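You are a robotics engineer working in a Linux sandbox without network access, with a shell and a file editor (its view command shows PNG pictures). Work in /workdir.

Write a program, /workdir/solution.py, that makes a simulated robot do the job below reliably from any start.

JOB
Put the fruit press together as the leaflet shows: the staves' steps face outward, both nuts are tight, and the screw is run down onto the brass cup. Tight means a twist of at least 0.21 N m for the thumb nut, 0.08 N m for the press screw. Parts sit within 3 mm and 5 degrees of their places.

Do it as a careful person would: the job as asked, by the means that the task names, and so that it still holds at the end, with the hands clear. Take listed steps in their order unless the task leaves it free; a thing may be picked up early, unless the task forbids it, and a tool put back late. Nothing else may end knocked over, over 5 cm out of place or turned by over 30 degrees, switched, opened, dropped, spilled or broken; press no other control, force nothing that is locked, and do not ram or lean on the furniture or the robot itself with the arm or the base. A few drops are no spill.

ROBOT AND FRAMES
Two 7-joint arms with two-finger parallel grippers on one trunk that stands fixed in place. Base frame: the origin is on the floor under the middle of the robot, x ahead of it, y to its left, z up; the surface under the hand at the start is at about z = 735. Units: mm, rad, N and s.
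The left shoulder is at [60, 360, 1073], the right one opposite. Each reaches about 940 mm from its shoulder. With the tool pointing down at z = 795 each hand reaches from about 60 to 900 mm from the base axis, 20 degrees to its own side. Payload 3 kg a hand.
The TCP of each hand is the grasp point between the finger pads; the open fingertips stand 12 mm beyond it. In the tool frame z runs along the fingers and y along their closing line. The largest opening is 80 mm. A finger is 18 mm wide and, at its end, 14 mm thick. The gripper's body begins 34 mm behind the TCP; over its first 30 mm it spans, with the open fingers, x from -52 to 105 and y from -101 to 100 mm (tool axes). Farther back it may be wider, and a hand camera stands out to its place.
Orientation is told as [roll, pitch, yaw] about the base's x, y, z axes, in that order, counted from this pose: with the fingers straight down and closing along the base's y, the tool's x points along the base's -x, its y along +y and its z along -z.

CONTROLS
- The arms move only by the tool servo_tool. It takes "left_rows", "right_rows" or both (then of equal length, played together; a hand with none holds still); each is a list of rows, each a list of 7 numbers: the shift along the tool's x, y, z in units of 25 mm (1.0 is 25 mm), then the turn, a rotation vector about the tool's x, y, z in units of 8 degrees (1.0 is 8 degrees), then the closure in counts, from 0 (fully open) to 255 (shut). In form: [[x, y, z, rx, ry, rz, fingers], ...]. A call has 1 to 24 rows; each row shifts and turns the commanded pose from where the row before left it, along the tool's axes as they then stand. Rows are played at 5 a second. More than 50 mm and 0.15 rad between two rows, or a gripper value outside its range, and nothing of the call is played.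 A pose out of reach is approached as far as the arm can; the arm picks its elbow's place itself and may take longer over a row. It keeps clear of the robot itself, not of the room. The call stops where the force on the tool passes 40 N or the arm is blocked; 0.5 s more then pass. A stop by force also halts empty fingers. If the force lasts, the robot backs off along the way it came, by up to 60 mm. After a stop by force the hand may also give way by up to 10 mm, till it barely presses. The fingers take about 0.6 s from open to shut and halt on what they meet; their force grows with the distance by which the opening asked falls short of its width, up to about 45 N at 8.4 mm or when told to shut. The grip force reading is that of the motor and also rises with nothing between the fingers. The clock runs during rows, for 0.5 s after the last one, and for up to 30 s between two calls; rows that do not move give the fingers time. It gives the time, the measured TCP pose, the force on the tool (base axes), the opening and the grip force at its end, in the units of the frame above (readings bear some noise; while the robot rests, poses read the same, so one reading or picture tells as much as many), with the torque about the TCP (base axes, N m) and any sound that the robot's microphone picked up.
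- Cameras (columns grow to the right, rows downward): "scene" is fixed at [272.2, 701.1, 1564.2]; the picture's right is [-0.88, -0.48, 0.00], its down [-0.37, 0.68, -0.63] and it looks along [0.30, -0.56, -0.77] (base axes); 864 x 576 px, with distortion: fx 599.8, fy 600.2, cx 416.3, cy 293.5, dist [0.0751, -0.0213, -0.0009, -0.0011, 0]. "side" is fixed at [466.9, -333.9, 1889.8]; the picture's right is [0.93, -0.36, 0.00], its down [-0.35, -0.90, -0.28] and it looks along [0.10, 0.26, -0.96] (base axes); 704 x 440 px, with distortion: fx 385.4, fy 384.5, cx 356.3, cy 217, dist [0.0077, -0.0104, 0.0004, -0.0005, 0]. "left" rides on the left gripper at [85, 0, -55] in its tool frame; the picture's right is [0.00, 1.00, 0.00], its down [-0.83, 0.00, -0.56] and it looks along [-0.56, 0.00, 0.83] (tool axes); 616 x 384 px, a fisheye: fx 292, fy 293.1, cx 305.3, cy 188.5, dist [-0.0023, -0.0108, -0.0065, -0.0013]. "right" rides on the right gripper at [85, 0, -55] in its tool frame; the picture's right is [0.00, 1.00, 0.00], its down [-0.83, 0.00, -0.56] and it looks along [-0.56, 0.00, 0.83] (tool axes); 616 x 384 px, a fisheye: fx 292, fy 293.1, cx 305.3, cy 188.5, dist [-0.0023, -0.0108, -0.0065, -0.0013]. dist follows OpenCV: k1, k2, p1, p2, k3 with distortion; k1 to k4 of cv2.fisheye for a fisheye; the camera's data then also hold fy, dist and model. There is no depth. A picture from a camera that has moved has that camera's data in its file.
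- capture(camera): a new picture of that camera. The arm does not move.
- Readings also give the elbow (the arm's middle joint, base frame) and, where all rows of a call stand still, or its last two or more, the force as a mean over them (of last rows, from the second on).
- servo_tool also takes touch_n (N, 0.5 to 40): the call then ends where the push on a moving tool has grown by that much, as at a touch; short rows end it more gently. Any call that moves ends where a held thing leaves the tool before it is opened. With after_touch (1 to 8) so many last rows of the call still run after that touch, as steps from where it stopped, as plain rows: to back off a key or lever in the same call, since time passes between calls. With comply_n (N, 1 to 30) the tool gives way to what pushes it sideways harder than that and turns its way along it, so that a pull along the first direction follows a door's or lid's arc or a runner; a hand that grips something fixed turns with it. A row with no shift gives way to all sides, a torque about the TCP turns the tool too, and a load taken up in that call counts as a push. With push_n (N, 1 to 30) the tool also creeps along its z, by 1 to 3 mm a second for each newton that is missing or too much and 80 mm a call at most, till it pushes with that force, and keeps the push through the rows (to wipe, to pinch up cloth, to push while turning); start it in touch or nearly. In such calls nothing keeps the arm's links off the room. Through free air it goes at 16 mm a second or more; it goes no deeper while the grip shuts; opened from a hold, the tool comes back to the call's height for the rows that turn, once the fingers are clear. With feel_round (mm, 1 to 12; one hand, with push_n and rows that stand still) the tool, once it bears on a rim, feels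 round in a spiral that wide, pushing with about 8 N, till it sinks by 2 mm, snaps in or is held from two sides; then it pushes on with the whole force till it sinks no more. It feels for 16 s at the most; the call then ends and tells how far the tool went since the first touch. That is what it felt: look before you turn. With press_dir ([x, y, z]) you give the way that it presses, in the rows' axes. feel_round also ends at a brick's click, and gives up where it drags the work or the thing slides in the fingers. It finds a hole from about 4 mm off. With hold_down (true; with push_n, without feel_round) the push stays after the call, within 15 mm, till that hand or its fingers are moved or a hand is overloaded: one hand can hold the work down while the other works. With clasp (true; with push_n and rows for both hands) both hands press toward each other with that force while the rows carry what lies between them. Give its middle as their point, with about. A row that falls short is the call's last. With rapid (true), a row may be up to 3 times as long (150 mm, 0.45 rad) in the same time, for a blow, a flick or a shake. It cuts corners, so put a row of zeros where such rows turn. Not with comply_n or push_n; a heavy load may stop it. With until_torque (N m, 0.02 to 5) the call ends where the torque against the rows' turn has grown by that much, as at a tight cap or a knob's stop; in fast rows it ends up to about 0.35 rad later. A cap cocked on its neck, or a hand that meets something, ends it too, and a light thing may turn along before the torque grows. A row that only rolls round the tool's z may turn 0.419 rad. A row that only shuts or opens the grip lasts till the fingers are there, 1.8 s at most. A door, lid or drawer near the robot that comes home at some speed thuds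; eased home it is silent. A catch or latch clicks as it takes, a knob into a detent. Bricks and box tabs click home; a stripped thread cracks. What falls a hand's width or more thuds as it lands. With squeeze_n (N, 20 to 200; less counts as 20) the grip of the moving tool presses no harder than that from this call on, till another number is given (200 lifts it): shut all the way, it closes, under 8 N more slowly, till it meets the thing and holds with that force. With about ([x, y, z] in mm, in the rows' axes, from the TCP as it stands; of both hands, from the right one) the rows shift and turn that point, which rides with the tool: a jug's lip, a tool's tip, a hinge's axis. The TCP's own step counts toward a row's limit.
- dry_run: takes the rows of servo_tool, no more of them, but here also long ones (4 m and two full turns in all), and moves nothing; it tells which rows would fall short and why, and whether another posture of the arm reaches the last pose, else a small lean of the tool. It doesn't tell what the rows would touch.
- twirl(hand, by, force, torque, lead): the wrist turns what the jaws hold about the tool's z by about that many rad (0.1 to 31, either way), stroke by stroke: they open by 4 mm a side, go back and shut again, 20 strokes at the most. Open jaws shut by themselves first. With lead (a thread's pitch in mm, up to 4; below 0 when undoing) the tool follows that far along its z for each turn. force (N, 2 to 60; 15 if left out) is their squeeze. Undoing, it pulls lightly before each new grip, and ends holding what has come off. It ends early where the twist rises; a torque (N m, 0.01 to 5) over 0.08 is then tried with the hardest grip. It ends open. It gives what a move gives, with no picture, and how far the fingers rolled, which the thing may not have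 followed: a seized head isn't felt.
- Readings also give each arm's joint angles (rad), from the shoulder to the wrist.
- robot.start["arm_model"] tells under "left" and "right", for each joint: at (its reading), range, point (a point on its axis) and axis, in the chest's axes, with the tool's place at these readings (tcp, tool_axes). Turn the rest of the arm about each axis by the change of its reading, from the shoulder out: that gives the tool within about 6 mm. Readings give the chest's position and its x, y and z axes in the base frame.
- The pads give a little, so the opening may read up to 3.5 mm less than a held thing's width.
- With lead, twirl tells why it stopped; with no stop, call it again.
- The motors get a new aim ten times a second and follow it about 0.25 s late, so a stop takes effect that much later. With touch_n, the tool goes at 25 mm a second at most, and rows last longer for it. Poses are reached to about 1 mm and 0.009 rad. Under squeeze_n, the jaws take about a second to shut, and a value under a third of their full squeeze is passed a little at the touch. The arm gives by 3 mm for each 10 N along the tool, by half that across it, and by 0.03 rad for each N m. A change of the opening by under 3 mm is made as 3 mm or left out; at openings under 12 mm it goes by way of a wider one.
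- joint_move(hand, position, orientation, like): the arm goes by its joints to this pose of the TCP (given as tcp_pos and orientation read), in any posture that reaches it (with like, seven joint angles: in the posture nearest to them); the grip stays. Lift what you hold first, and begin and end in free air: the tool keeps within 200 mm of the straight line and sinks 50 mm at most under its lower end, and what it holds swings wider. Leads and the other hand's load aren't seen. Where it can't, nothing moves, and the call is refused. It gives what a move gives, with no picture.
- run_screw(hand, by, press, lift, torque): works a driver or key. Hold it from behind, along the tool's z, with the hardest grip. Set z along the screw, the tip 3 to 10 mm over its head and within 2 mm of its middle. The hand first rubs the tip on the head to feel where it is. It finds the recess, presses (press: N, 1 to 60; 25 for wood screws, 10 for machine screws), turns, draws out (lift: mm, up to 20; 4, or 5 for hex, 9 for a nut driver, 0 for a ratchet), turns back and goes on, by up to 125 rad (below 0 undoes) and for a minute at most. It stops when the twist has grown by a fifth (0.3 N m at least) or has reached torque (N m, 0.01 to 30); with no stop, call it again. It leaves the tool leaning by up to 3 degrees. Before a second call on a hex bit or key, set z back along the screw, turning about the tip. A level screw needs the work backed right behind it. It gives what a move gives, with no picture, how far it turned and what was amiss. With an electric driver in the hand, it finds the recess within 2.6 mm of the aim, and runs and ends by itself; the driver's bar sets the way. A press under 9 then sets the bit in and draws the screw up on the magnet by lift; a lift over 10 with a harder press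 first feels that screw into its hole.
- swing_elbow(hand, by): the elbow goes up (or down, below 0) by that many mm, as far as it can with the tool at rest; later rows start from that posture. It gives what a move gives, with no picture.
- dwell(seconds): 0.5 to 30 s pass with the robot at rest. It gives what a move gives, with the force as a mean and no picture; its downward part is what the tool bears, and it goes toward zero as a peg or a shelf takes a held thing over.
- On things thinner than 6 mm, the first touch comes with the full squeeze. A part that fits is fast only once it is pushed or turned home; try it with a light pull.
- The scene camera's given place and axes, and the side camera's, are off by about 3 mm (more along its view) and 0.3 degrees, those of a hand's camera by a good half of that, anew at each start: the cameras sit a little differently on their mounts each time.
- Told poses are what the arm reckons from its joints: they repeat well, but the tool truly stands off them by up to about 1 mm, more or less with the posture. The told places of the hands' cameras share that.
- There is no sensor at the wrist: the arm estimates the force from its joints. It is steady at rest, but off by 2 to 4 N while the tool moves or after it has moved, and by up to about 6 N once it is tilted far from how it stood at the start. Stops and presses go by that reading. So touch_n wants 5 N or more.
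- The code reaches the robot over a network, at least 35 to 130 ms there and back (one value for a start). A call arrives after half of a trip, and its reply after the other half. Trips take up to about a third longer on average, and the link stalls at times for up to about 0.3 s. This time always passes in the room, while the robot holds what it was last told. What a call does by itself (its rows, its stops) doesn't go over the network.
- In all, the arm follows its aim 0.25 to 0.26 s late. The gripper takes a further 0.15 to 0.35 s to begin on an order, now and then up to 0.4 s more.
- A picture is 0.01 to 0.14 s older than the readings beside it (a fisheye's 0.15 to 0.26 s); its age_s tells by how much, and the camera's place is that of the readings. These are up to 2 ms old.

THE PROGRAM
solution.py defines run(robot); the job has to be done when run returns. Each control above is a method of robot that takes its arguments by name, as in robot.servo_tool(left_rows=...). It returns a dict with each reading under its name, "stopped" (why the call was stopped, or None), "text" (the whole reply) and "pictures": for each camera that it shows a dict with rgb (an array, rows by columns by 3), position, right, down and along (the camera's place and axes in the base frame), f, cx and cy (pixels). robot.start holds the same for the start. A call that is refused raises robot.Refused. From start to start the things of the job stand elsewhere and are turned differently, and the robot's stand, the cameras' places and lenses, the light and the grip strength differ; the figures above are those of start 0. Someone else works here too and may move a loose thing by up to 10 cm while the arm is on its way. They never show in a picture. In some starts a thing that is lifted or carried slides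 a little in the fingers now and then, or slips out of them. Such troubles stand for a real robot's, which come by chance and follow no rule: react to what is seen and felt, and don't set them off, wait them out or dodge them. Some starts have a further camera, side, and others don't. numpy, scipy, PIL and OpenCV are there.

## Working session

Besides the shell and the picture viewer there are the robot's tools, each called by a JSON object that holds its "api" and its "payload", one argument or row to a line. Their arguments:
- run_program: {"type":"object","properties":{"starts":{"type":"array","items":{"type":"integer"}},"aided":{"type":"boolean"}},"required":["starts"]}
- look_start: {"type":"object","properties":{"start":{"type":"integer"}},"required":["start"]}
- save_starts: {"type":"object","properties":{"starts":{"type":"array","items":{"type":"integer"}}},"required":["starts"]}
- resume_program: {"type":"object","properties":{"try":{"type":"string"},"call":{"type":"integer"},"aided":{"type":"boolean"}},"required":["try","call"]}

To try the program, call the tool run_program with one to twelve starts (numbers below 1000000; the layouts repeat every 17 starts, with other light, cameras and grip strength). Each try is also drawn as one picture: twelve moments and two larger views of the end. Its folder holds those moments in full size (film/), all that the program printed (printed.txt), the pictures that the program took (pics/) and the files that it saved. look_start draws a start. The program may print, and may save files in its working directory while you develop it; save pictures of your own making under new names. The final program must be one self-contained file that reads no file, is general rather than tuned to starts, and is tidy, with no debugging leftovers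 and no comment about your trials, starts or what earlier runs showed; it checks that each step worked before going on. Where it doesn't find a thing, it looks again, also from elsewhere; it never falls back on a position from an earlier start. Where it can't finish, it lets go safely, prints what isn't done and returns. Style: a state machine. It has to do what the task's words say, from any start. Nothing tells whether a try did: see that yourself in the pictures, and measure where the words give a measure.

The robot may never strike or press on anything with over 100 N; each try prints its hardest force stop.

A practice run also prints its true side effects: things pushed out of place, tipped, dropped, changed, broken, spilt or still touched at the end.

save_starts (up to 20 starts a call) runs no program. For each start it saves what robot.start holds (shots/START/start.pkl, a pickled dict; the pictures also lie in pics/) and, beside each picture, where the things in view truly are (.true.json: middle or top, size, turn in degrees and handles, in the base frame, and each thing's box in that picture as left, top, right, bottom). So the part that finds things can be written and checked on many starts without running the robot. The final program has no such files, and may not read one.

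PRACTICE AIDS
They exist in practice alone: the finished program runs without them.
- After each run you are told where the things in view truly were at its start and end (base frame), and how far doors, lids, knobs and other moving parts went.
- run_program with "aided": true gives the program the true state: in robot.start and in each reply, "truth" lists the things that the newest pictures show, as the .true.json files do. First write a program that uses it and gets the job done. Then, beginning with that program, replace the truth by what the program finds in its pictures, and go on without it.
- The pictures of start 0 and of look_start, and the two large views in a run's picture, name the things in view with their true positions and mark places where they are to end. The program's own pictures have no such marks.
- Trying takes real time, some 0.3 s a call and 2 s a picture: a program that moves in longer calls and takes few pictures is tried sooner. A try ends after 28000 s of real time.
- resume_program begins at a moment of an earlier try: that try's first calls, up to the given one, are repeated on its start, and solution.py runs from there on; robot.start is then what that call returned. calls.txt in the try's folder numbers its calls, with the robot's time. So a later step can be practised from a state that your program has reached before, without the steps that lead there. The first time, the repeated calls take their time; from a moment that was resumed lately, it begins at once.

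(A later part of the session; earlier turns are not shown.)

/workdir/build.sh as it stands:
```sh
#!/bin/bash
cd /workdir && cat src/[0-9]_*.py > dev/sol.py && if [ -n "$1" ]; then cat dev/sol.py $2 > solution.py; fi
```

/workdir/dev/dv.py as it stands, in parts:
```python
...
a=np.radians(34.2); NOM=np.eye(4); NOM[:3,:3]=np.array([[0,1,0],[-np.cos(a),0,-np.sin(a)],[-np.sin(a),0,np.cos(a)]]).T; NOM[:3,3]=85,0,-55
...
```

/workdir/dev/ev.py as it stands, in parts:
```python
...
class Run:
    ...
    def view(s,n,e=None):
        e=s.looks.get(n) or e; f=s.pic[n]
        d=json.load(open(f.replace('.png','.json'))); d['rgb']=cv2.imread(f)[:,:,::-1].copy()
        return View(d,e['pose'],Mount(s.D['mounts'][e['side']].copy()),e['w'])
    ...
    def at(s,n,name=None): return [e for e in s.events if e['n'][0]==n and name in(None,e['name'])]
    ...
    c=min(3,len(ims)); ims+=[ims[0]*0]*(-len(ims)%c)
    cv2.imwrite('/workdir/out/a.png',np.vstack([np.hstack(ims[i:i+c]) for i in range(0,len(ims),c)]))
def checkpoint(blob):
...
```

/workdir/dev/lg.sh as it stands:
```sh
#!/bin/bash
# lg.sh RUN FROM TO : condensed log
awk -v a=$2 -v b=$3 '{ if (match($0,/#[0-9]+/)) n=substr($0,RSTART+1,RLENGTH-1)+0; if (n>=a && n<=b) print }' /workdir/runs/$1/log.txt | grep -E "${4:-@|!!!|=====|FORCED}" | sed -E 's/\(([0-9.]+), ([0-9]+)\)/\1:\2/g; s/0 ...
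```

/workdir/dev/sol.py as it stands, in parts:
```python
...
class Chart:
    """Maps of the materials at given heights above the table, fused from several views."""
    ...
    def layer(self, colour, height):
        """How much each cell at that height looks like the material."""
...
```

```bash
cd /workdir/dev && cat > raw.py <<'E'
from ev import *
R=Run(sys.argv[1]); ims=[cv2.imread(R.pic[int(n)]) for n in sys.argv[2:]]
for im,n in zip(ims,sys.argv[2:]): cv2.putText(im,n,(5,18),0,.6,(255,255,255),2)
ims+=[ims[0]*0]*(len(ims)%2)
cv2.imwrite('/workdir/out/a.png',np.vstack([np.hstack(ims[i:i+2]) for i in range(0,len(ims),2)]))
E
python3 - <<'E'
from ev import *
for r,ns in (('026_start0',(117,126,140)),('026_start2',(199,209))):
    R=Run(r)
    for n in ns: print(r,[e['n'] for e in R.at(n) if e.get('hunt')])
E
cat dv.py | head -50
```

```text
026_start0 [[117, 119, 121, 123]]
026_start0 [[126, 127, 129, 130, 132, 133, 135, 136]]
026_start0 [[140, 141, 143, 144, 146, 147, 149, 150]]
026_start2 [[199, 202, 204, 206]]
026_start2 [[209, 210, 212, 213, 215, 216, 218, 219]]
from sol import *
import sol, pickle, glob, json, time
from view import tile
np.set_printoptions(precision=2,suppress=True,linewidth=200)
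def tool(tcp,ori):
    T=np.eye(4); T[:3,:3]=Rotation.from_euler('xyz',ori).as_matrix(); T[:3,3]=tcp; return T@FINGERS_DOWN
a=np.radians(34.2); NOM=np.eye(4); NOM[:3,:3]=np.array([[0,1,0],[-np.cos(a),0,-np.sin(a)],[-np.sin(a),0,np.cos(a)]]).T; NOM[:3,3]=85,0,-55
def campose(p):
    T=np.eye(4); u,_,v=np.linalg.svd(np.array([p['right'],p['down'],p['along']]).T); T[:3,:3]=u@v; T[:3,3]=p['position']; return T
def load(s,cal=False):
    D=pickle.load(open(glob.glob(f'/workdir/runs/01[34]_start{s}/data.pkl')[0],'rb'))
    M={h:Mount(NOM.copy()) for h in('left','right')}
    if cal:
        c=pickle.load(open('/workdir/dev/cal.pkl','rb'))[s]
        for h in M: M[h].pose=c[h]
    V=[]
    for v in D['views']:
        w=View(v['pic'],tool(v['tcp'],v['ori']),M[v['h']],v['w']); w.h=v['h']; w.tag=v['tag']; w.w=v['w']; V.append(w)
    tr=D['truth']; tr=tr['things'] if isinstance(tr,dict) else tr
    return V,M,truth(tr)
def truth(tr):
    out=[]
    for t in tr:
        x,y,z=t['centre']; yaw=t['yaw']; n=t['name']
        if n=='press base': out.append(Thing('base',SHAPES['base'],frame(x,y,735,yaw)@frame(y=10.5)))
        elif n=='stave': out.append(Thing(n,SHAPES[n],frame(x,y,z-50,yaw-90)))
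        elif 'hoop' in n: out.append(Thing(n,SHAPES[n],frame(x,y,z-8,yaw)))
        elif n=='pressing plate': out.append(Thing('plate',SHAPES['plate'],frame(x,y,z-36)))
        elif n=='thrust cup': out.append(Thing('cup',SHAPES['cup'],frame(x,y,z-8)))
        elif n=='press beam': out.append(Thing('beam',SHAPES['beam'],frame(x,y,z-13,yaw)))
    return out
def picview(path,mount,w=80):
    d=json.load(open(path.replace('.png','.json'))); d['rgb']=cv2.imread(path)[:,:,::-1].copy()
    return View(d,campose(d)@inv(NOM),mount,w)
def show(view,things,others=(),size=600,pad=12,gain=1.0,win=None):
    S=[Sighting(view,t,others,1) for t in things]; P=np.vstack([s.pixels for s in S])
    if len(P)==0: return np.zeros((size,size,3),np.uint8)
    c=(P.min(0)+P.max(0))/2; r=np.ptp(P,axis=0).max()/2+pad
    if win is not None: c,r=np.array(win[:2]),win[2]
    k=size/(2*r); M=np.array([[k,0,-(c[0]-r)*k],[0,k,-(c[1]-r)*k]])
    im=cv2.warpAffine(np.clip(255*(view.image[:,:,::-1]/255)**(1/gain),0,255).astype(np.uint8),M,(size,size),flags=cv2.INTER_CUBIC)
    for s in S:
        if len(s.points)==0: continue
        f,st=s.matches(1.0)
        for p,e,w in zip(s.pixels,f,st):
            q=(M[:,:2]@p+M[:,2])*16
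            cv2.circle(im,(int(q[0]),int(q[1])),22,(0,255,0) if w>0.3 and abs(e)<0.7 else (255,0,255) if w>0.3 else (255,128,0),-1,cv2.LINE_AA,4)
    return im
def xyz(t): return np.r_[t.pose[:3,3],heading(t.pose)]
def rawedges(shape,eye): return np.vstack([shape.marks]+[s.edges(eye) for s in shape.solids if s.sharp])[:,:3]
```

```bash
cd /workdir/dev && python3 raw.py 026_start0 117 119 121 123 && cp ../out/a.png ../out/b.png && python3 raw.py 026_start2 199 202 204 206
```

```text
(no output)
```

View /workdir/out/b.png

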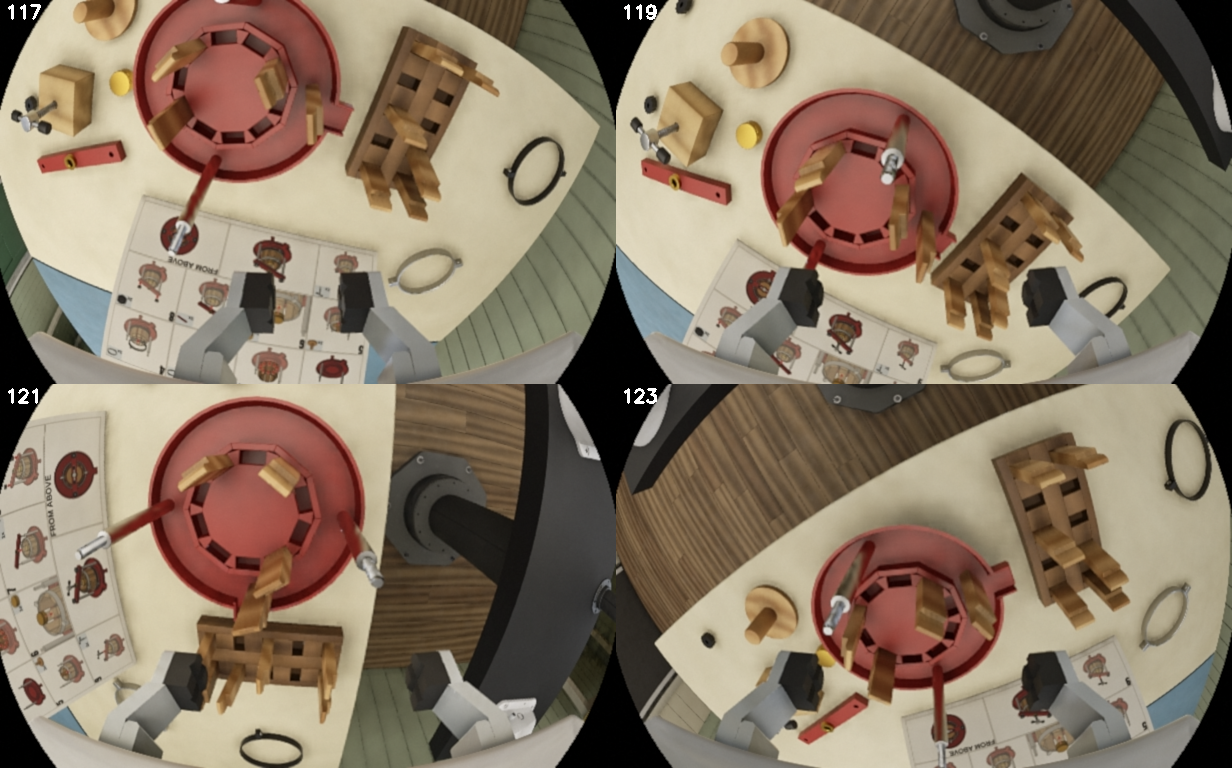

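View /workdir/out/a.png

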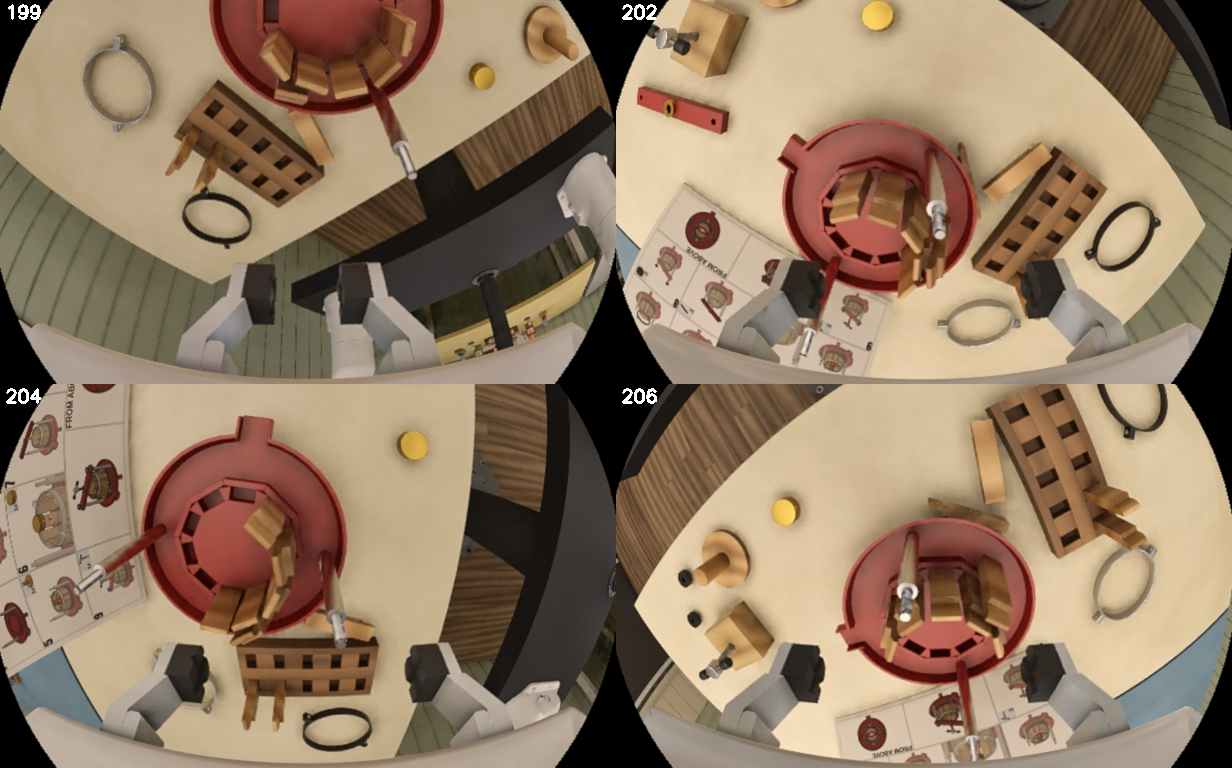

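```bash
cd /workdir && dev/lg.sh 026_start0 372 470 "@|!!!|=====|^[A-Z]|feel" 220 | head -60
```

```text
CHOOSE after #372 cpu 634
===== stave right grip [0.0 -4.5 57.1 -90.0 0.0 64.6] ('stave', 5, -48) seat [530 -30 747 -61 -80 81]
REACH after #372 cpu 663
    @374 identify stave m0.60 [-0.7 0.7 0.7 -0.4 -0.2 -0.2] lean 90 [.6:143, .48:121, .34:131, .34:123, .47:125, .56:120, .29:149, .34:136]
GRASP after #375 cpu 664
    @377 stave m0.56 [2.2 -2.3 0.2 -0.4 -1.1 -0.3] -> [529.2 -28.2 748.9 106.1]
CARRY after #379 cpu 665
ALIGN after #381 cpu 665
    @384 stave(held) m0.19 [0.0 0.0 0.0 0.0 0.0 0.0] -> [0.0 0.0 0.0 0.0 0.0 0.0]
    @384 stave(held) m0.39 [1.5 -0.3 -6.6 -0.2 14.6 0.6] -> [1.5 -0.3 -6.6 -0.2 14.6 0.6]
OFFER after #384 cpu 668
TAKE_OVER after #390 cpu 668
    @391 identify stave m0.26 [-3.2 -1.9 99.6 -180.0 -2.9 0.2] lean 170 [.14:80, .26:39, .1:62, .23:41, .1:85, .24:39, .15:72, .2:40]
  !!! the stave is held otherwise than thought
RECOVER after #391 cpu 668
CARRY after #394 cpu 668
ALIGN after #396 cpu 668
    @399 stave(held) m0.28 [1.6 0.3 0.7 0.4 -1.8 1.1] -> [1.6 0.3 0.7 0.4 -1.8 1.1]
    @399 stave(held) m0.52 [-9.8 -1.0 -7.2 -1.5 14.0 -2.6] -> [-8.0 -0.8 -6.8 -1.2 12.2 -1.5]
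OFFER after #399 cpu 671
TAKE_OVER after #404 cpu 671
    @405 identify stave m0.46 [-6.5 -6.5 -7.3 2.5 6.1 -179.6] lean 80 [.38:162, .37:118, .32:115, .46:94, .46:150, .35:128, .44:92, .44:95]
  !!! the stave is held otherwise than thought
RECOVER after #405 cpu 671
CARRY after #408 cpu 671
ALIGN after #410 cpu 671
    @413 stave(held) m0.09 [0.0 0.0 0.0 0.0 0.0 0.0] -> [0.0 0.0 0.0 0.0 0.0 0.0]
    @413 stave(held) m0.28 [0.8 0.2 -8.8 0.3 -9.9 -0.0] -> [0.8 0.2 -8.8 0.3 -9.9 -0.0]
OFFER after #413 cpu 675
TAKE_OVER after #418 cpu 675
    @419 identify stave m0.53 [-0.5 2.8 101.9 -176.0 1.3 1.4] lean 120 [.49:151, .53:149, .47:164, .37:142, .33:125, .41:120, .5:144, .36:140]
  !!! the stave is held otherwise than thought
RECOVER after #419 cpu 675
CARRY after #422 cpu 675
ALIGN after #424 cpu 675
    @427 stave(held) m0.07 [0.0 0.0 0.0 0.0 0.0 0.0] -> [0.0 0.0 0.0 0.0 0.0 0.0]
    @427 stave(held) m0.26 [-7.1 0.4 6.2 0.5 -4.8 1.5] -> [-7.1 0.4 6.2 0.5 -4.8 1.5]
OFFER after #427 cpu 679
  !!! the other hand can't take the stave
RECOVER after #427 cpu 679
CARRY after #427 cpu 679
ALIGN after #429 cpu 679
    @432 stave(held) m0.27 [0.9 -0.1 -0.0 -0.3 1.1 0.5] -> [-6.3 0.4 6.2 0.1 -3.7 2.0]
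    @432 stave(held) m0.29 [1.0 0.0 0.4 0.0 1.1 0.0] -> [-5.3 0.4 6.7 0.1 -2.7 2.0]
INSERT after #432 cpu 682
  !!! the stave did not go in
RECOVER after #433 cpu 682
CARRY after #433 cpu 682
ALIGN after #435 cpu 682
    @438 stave(held) m0.27 [0.4 -0.0 -0.0 -0.0 0.5 0.1] -> [-5.8 0.4 6.2 0.1 -3.3 2.1]
    @438 stave(held) m0.32 [-9.0 0.1 -7.0 0.1 -11.1 -0.6] -> [-14.4 0.2 -1.3 0.4 -14.4 1.5]
INSERT after #438 cpu 685
RELEASE after #442 cpu 685
CHOOSE after #444 cpu 685
===== stave right grip [-0.0 4.8 69.4 90.0 -0.0 73.2] ('stave', 9, 0) seat [504 -65 744 41 -76 -101]
REACH after #444 cpu 709
    @446 identify stave m0.08 [-0.3 5.7 97.6 -179.1 -0.6 -1.7] lean 106 [.06:140, .08:73, .07:106, .05:88, .06:104, .07:74, .07:83, .05:91]
  !!! the stave is not where it was
RECOVER after #446 cpu 710
SEARCH after #448 cpu 710
```

```bash
cd /workdir/dev && cat hunt_all.py tt5.py t_scatter.py | head -120
```

```text
from tt import *
out=[]
for i,c in enumerate(allcases()):
    if i%2!=int(sys.argv[1]): continue
    t=Thing(c['name'],SHAPES[c['name']],c['pose']); t0=time.process_time(); region=[(m-220,m+220) for m in c['pose'][:2,3]]
    F=Chart(c['views'],*region).find(t.name,c['known'])
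    r=Hunt(t,c['views'],region,c['known']).run([f.pose for f in F]); raw=t.pose; t.level_off()
    print(c['tag'],c['name'],'F'*c['forced'],'r %.2f'%r,'truth',truth_of(c),'t %.0f'%(time.process_time()-t0),apply(t.pose,MID[c['name']]*UP).round(0),'lean %.0f z %.0f'%(lean(raw),raw[2,3]-TABLE),flush=True)
    out.append(dict(tag=c['tag'],name=c['name'],pose=t.pose,known=[(k.name,k.pose) for k in c['known']],r=r))
pickle.dump(out,open(f'hunted{sys.argv[1]}.pkl','wb'))
from tt import *
ims=[]
for c in allcases():
    if c['tag'] not in sys.argv[1:]: continue
    t=Thing(c['name'],SHAPES[c['name']],c['pose']); region=[(m-220,m+220) for m in c['pose'][:2,3]]
    F=Chart(c['views'],*region).find(t.name,c['known']); H=Hunt(t,c['views'],region,c['known'])
    G=[f.pose for f in F]+list(H.guesses()); print(c['tag'],truth_of(c),len(F))
    for g in G:
        r=H.settle([g],(7,7,6,6,6,8))
        if r>.15: print('  %.2f'%r,apply(g,MID[c['name']]*UP).round(0),apply(t.pose,MID[c['name']]*UP).round(0),t.pose[2,:3],'hd %.0f'%heading(t.pose),'pl %.2f'%H.plausible(t.pose[None])[0])
    H.settle(G,(7,7,6,6,6,8))
    for k in range(3): print('   again %.2f'%H.settle(lookalikes(t),(5,5,4,3,3,5)),apply(t.pose,MID[c['name']]*UP).round(0),'hd %.0f'%heading(t.pose))
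    ims+=[show(v,[t],c['known'],size=330,gain=1.3) for v in c['views']]
ims+=[ims[0]*0]*(-len(ims)%3); cv2.imwrite('/workdir/out/a.png',np.vstack([np.hstack(ims[i:i+3]) for i in range(0,len(ims),3)]))

_dump = lambda A: None
def run(robot):
    A = Assembly(robot); rng = np.random.default_rng(int(abs(robot.start['left_tcp_pos'][0]) * 10 + abs(robot.start['left_tcp_pos'][1]) * 1000))
    cases = []; last = {}
    cap = robot.capture
    class Spy:
        Refused = robot.Refused; start = robot.start
        def __getattr__(s, k): return getattr(robot, k)
        def capture(s, **k):
            r = cap(**k); t = r.get('truth'); last.setdefault('t', []).append(t); return r
    for a in A.arms: a.robot = Spy()
    while A.survey() is State.SURVEY: pass
    A.calibrate()
    base, = A.named('base')
    for name in ('stave', 'screw', 'nut', 'cup', 'plate', 'beam', 'nut', 'narrow hoop'):
        try:
            step = [s for s in STEPS if s.name == name][0]
            part = A.named(name)[rng.integers(len(A.named(name)))]
            A.plan = make_plan(replace(step, seats=[part.pose]), [part], TABLETOP, A.things, A.arms, lambda a, g: 0)
            if A.plan is None: continue
            A.reach(); A.grasp(); arm = A.plan.arm
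            arm.move(shifted(arm.pose, 24 * UP), step=8)
            way = (base.pose - arm.pose)[:3, 3] * [1, 1, 0]; way /= norm(way)
            forced = name in ('nut', 'cup', 'plate', 'beam') and rng.random() < 0.6
            top = arm.above(shifted(arm.pose, rng.uniform(40, 120) * UP + way * rng.uniform(5, 50)), A.room())
            if forced:
                top = arm.above(top @ (frame(roll=rng.choice([-1, 1]) * rng.uniform(30, 45)) if name == 'beam' else frame(pitch=rng.uniform(35, 55))), A.room())
            arm.travel(top, A.room())
            part.pose = A.held_pose(); arm.load = None; arm.opening = 80
            arm.play([shifted(top, way * 14 * k * (not forced)) for k in (1, 2)] + [shifted(top, way * 28 * (not forced))] * 3)
            last['t'] = []
            views = A.look_round(arm, part.pose)
            cases.append(dict(name=name, forced=forced, pose=part.pose, n=[v.n for v in views], truth=last['t'], things=[(t.name, t.pose) for t in A.things]))
        except (Setback, robot.Refused) as e:
            print(name, e)
            if A.plan and A.plan.arm.load: A.plan.arm.load = None
    A.make_way()
    whole = [v.n for v in A.scan()]
    pickle.dump(dict(events=_events, looks=_looks, checks=_checks, cases=cases, whole=whole, things=[(t.name, t.pose) for t in A.things], mounts={a.side: a.mount.pose for a in A.arms}), open('events.pkl', 'wb'))
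    print([(c['name'], c['forced']) for c in cases])
```

```bash
cd /workdir/dev && python3 raw.py 026_start0 374 377 382 391 405 419; cat tt.py
```

```text
from sc import *
import sys
def allcases():
    for c in cases():
        c['views']=[c['R'].view(n) for n in c['n']]; c['known']=[Thing(n,SHAPES[n],p) for n,p in c['things']]; yield c
    R=Run('022_start41'); e=[e for e in R.events if e['name']=='stave' and e['n'][0]==121][0]
    yield dict(name='stave',tag='41',views=[R.view(n) for n in (121,123,125)],known=[Thing(n,SHAPES[n],p) for n,p in e['things']],pose=e['before'],T=[dict(name='stave',centre=[431,293,774])],forced=False)
def truth_of(c):
    key={'cup':'thrust cup','plate':'pressing plate','beam':'press beam'}.get(c['name'],c['name'])
    known=[t.pose for t in c['known'] if t.name==c['name']]
    ts=[np.array(t['centre']) for t in c['T'] if key in t['name'] and all(norm(np.array(t['centre'][:2])-p[:2,3])>8 for p in known)]
    return min(ts,key=lambda p:norm(p[:2]-c['pose'][:2,3])) if ts else np.zeros(3)
MID={'stave':50,'screw':60,'nut':8,'cup':8,'plate':36,'beam':13,'narrow hoop':8}
if __name__=='__main__':
  for c in allcases():
    if c['name'] not in sys.argv[1:]: continue
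    sh=SHAPES[c['name']]; col={s.colour for s in sh.solids}-{''}; t0=time.process_time()
    ch=Chart(c['views'],*[(m-220,m+220) for m in c['pose'][:2,3]],masked=[t for t in c['known'] if col&{s.colour for s in t.shape.solids}])
    P=ch.tumbled(sh,6); print(c['tag'],c['name'],'truth',truth_of(c),'t %.1f'%(time.process_time()-t0))
    for p,r in list(zip(P,ch.ratings))[:3]: print('    %.0f'%r,apply(p,MID[c['name']]*UP).round(0),p[:3,2])
```

View /workdir/out/a.png

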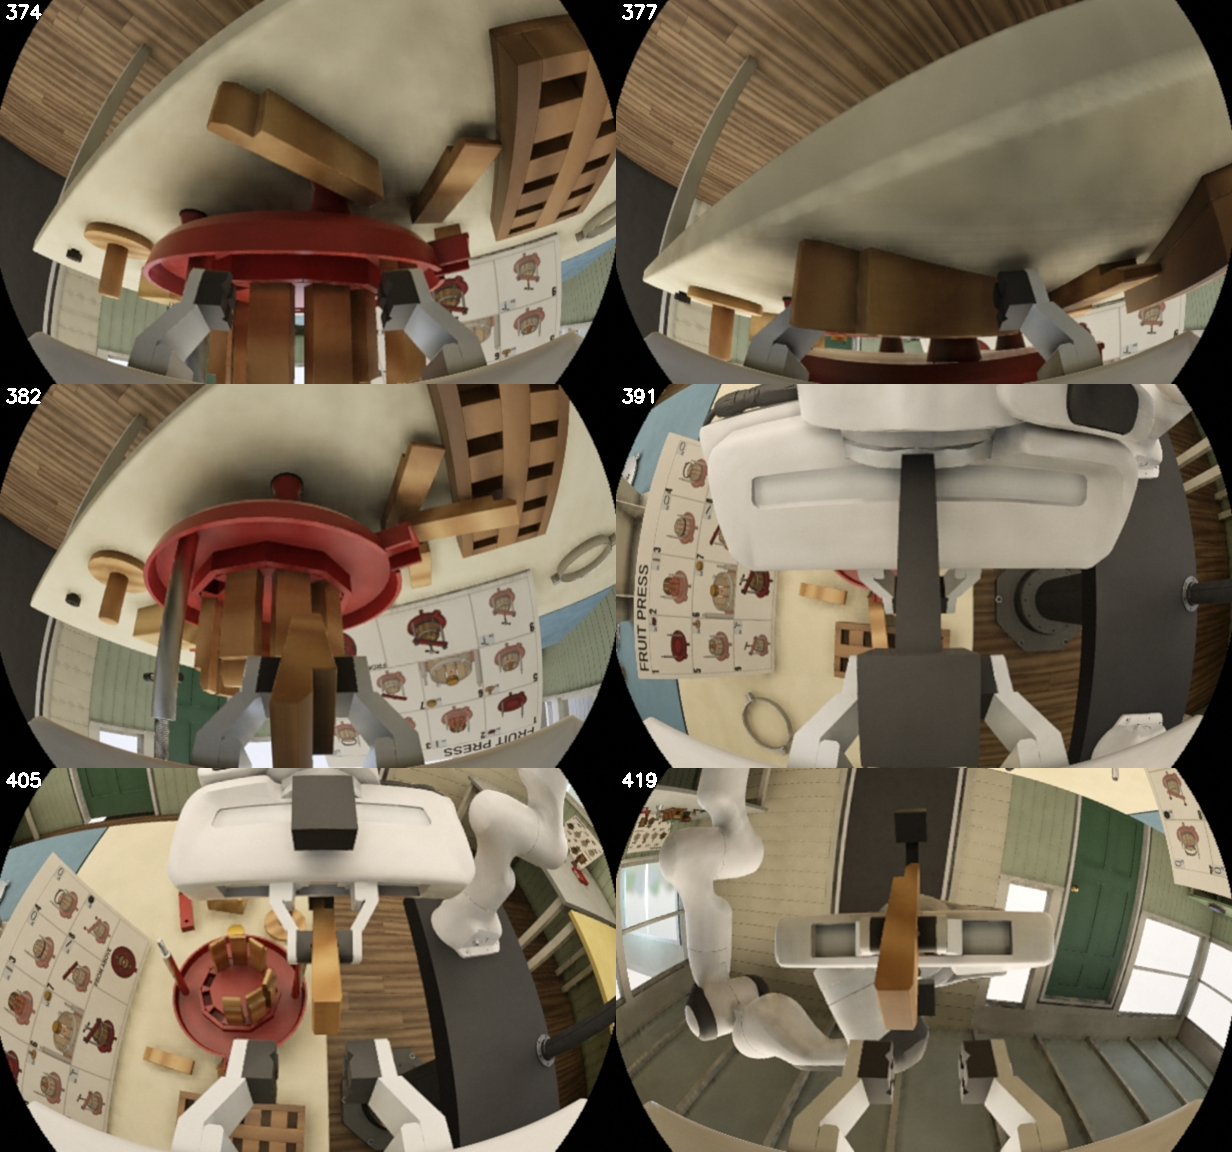

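```bash
cd /workdir && ./build.sh && cd dev && cat sub.py sc.py && cat > tab.py <<'E'
from ev import *
from scipy.spatial import ConvexHull
ims=[]
runs=[r.split('/')[-1] for r in sorted(glob.glob('/workdir/runs/02[12]_*'))]
for r in runs:
    R=Run(r); ns=sorted(R.pic)[:8]; V=[R.view(n) for n in ns]
    ch=Chart(V); Lr=ch.layer('table',0)
    _,labels,stats,_=cv2.connectedComponentsWithStats(cv2.erode((Lr>0.4).astype(np.uint8),np.ones((5,5))))
    patch=labels==1+np.argmax(stats[1:,cv2.CC_STAT_AREA])
    P=ch.ground[patch][:,:2]; print(r,P.min(0),P.max(0))
    im=cv2.cvtColor((Lr*255).astype(np.uint8),cv2.COLOR_GRAY2BGR)
    cv2.polylines(im,[cv2.convexHull(np.argwhere(patch)[:,::-1].astype(np.int32))],True,(0,0,255),2)
    ims.append(cv2.resize(im,None,fx=.6,fy=.6))
ims+=[ims[0]*0]*(-len(ims)%4); cv2.imwrite('/workdir/out/a.png',np.vstack([np.hstack(ims[i:i+4]) for i in range(0,len(ims),4)]))
E
python3 tab.py
```

```text
def sub(path, old, new, count=1):
    path='/workdir/src/'+path; s=open(path).read(); assert old in s, (path, old); open(path,'w').write(s.replace(old,new,count))
def between(path, a, b, new):
    path='/workdir/src/'+path; s=open(path).read(); i=s.index(a); j=s.index(b,i) if b else len(s); open(path,'w').write(s[:i]+new+s[j:])
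from ev import *
def cases():
    for d in sorted(glob.glob('/workdir/runs/025_start*')):
        R=Run(d.split('/')[-1])
        for i,c in enumerate(R.D['cases']):
            T=c['truth'][-1]; T=T['things'] if isinstance(T,dict) else T
            c['T']=T; c['R']=R; c['tag']=d[-1]+'.'+str(i); yield c
if __name__=='__main__':
    C=list(cases()); print([t for t in C[1]['T'] if 'screw' in t['name'] or 'nut' in t['name']], set(t['name'] for t in C[1]['T']))
    ims=[]
    for name in ('stave','screw','nut','cup','plate','beam'):
        for c in C:
            if c['name']!=name: continue
            v=c['R'].view(c['n'][0]); key={'cup':'thrust cup','plate':'pressing plate','beam':'press beam'}.get(name,name)
            known=[p for n,p in c['things'] if n==name]
            ts=[t for t in c['T'] if key in t['name'] and 'block' not in t['name'] and 'rack' not in t['name'] and all(norm(np.array(t['centre'][:2])-p[:2,3])>8 for p in known)]
            p=min((np.array(t['centre']) for t in ts),key=lambda p:norm(p[:2]-c['pose'][:2,3])) if ts else at_height(c['pose'],745)[:3,3]
            u=v.project(apply(v.to_camera(),p)); r=30 if name in('nut','cup') else 80
            im=cv2.getRectSubPix(v.image[:,:,::-1].astype(np.uint8).copy(),(2*r,2*r),tuple(map(float,u))); im=cv2.resize(im,(200,200),interpolation=cv2.INTER_CUBIC)
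            cv2.putText(im,f"{c['tag']} {name} {'F'*c['forced']} z{p[2]-735:.0f}",(3,14),0,.5,(255,0,0),2); ims.append(im)
    ims+=[ims[0]*0]*(-len(ims)%8); cv2.imwrite('/workdir/out/a.png',np.vstack([np.hstack(ims[i:i+8]) for i in range(0,len(ims),8)]))
021_start36 [ 375.  -692.5] [1117.5  590. ]
021_start37 [ 425. -645.] [1117.5  642.5]
021_start38 [ 425.  -642.5] [1117.5  640. ]
021_start40 [ 425.  -692.5] [1117.5  592.5]
021_start42 [ 375. -720.] [1117.5  492.5]
021_start43 [ 377.5 -642.5] [1117.5  642.5]
022_start35 [ 377.5 -720. ] [1117.5  442.5]
022_start39 [ 325. -720.] [1100.   492.5]
022_start41 [ 325.  -592.5] [1117.5  692.5]
022_start44 [ 422.5 -592.5] [1117.5  692.5]
022_start45 [ 277.5 -642.5] [1117.5  642.5]
022_start46 [ 425. -720.] [1117.5  542.5]
022_start47 [ 327.5 -692.5] [1117.5  592.5]
022_start48 [ 425. -720.] [1117.5  542.5]
022_start49 [ 230.  -692.5] [962.5 592.5]
022_start50 [ 327.5 -720. ] [1117.5  542.5]
022_start51 [ 425. -720.] [1117.5  542.5]
022_start53 [ 377.5 -692.5] [1117.5  590. ]
```

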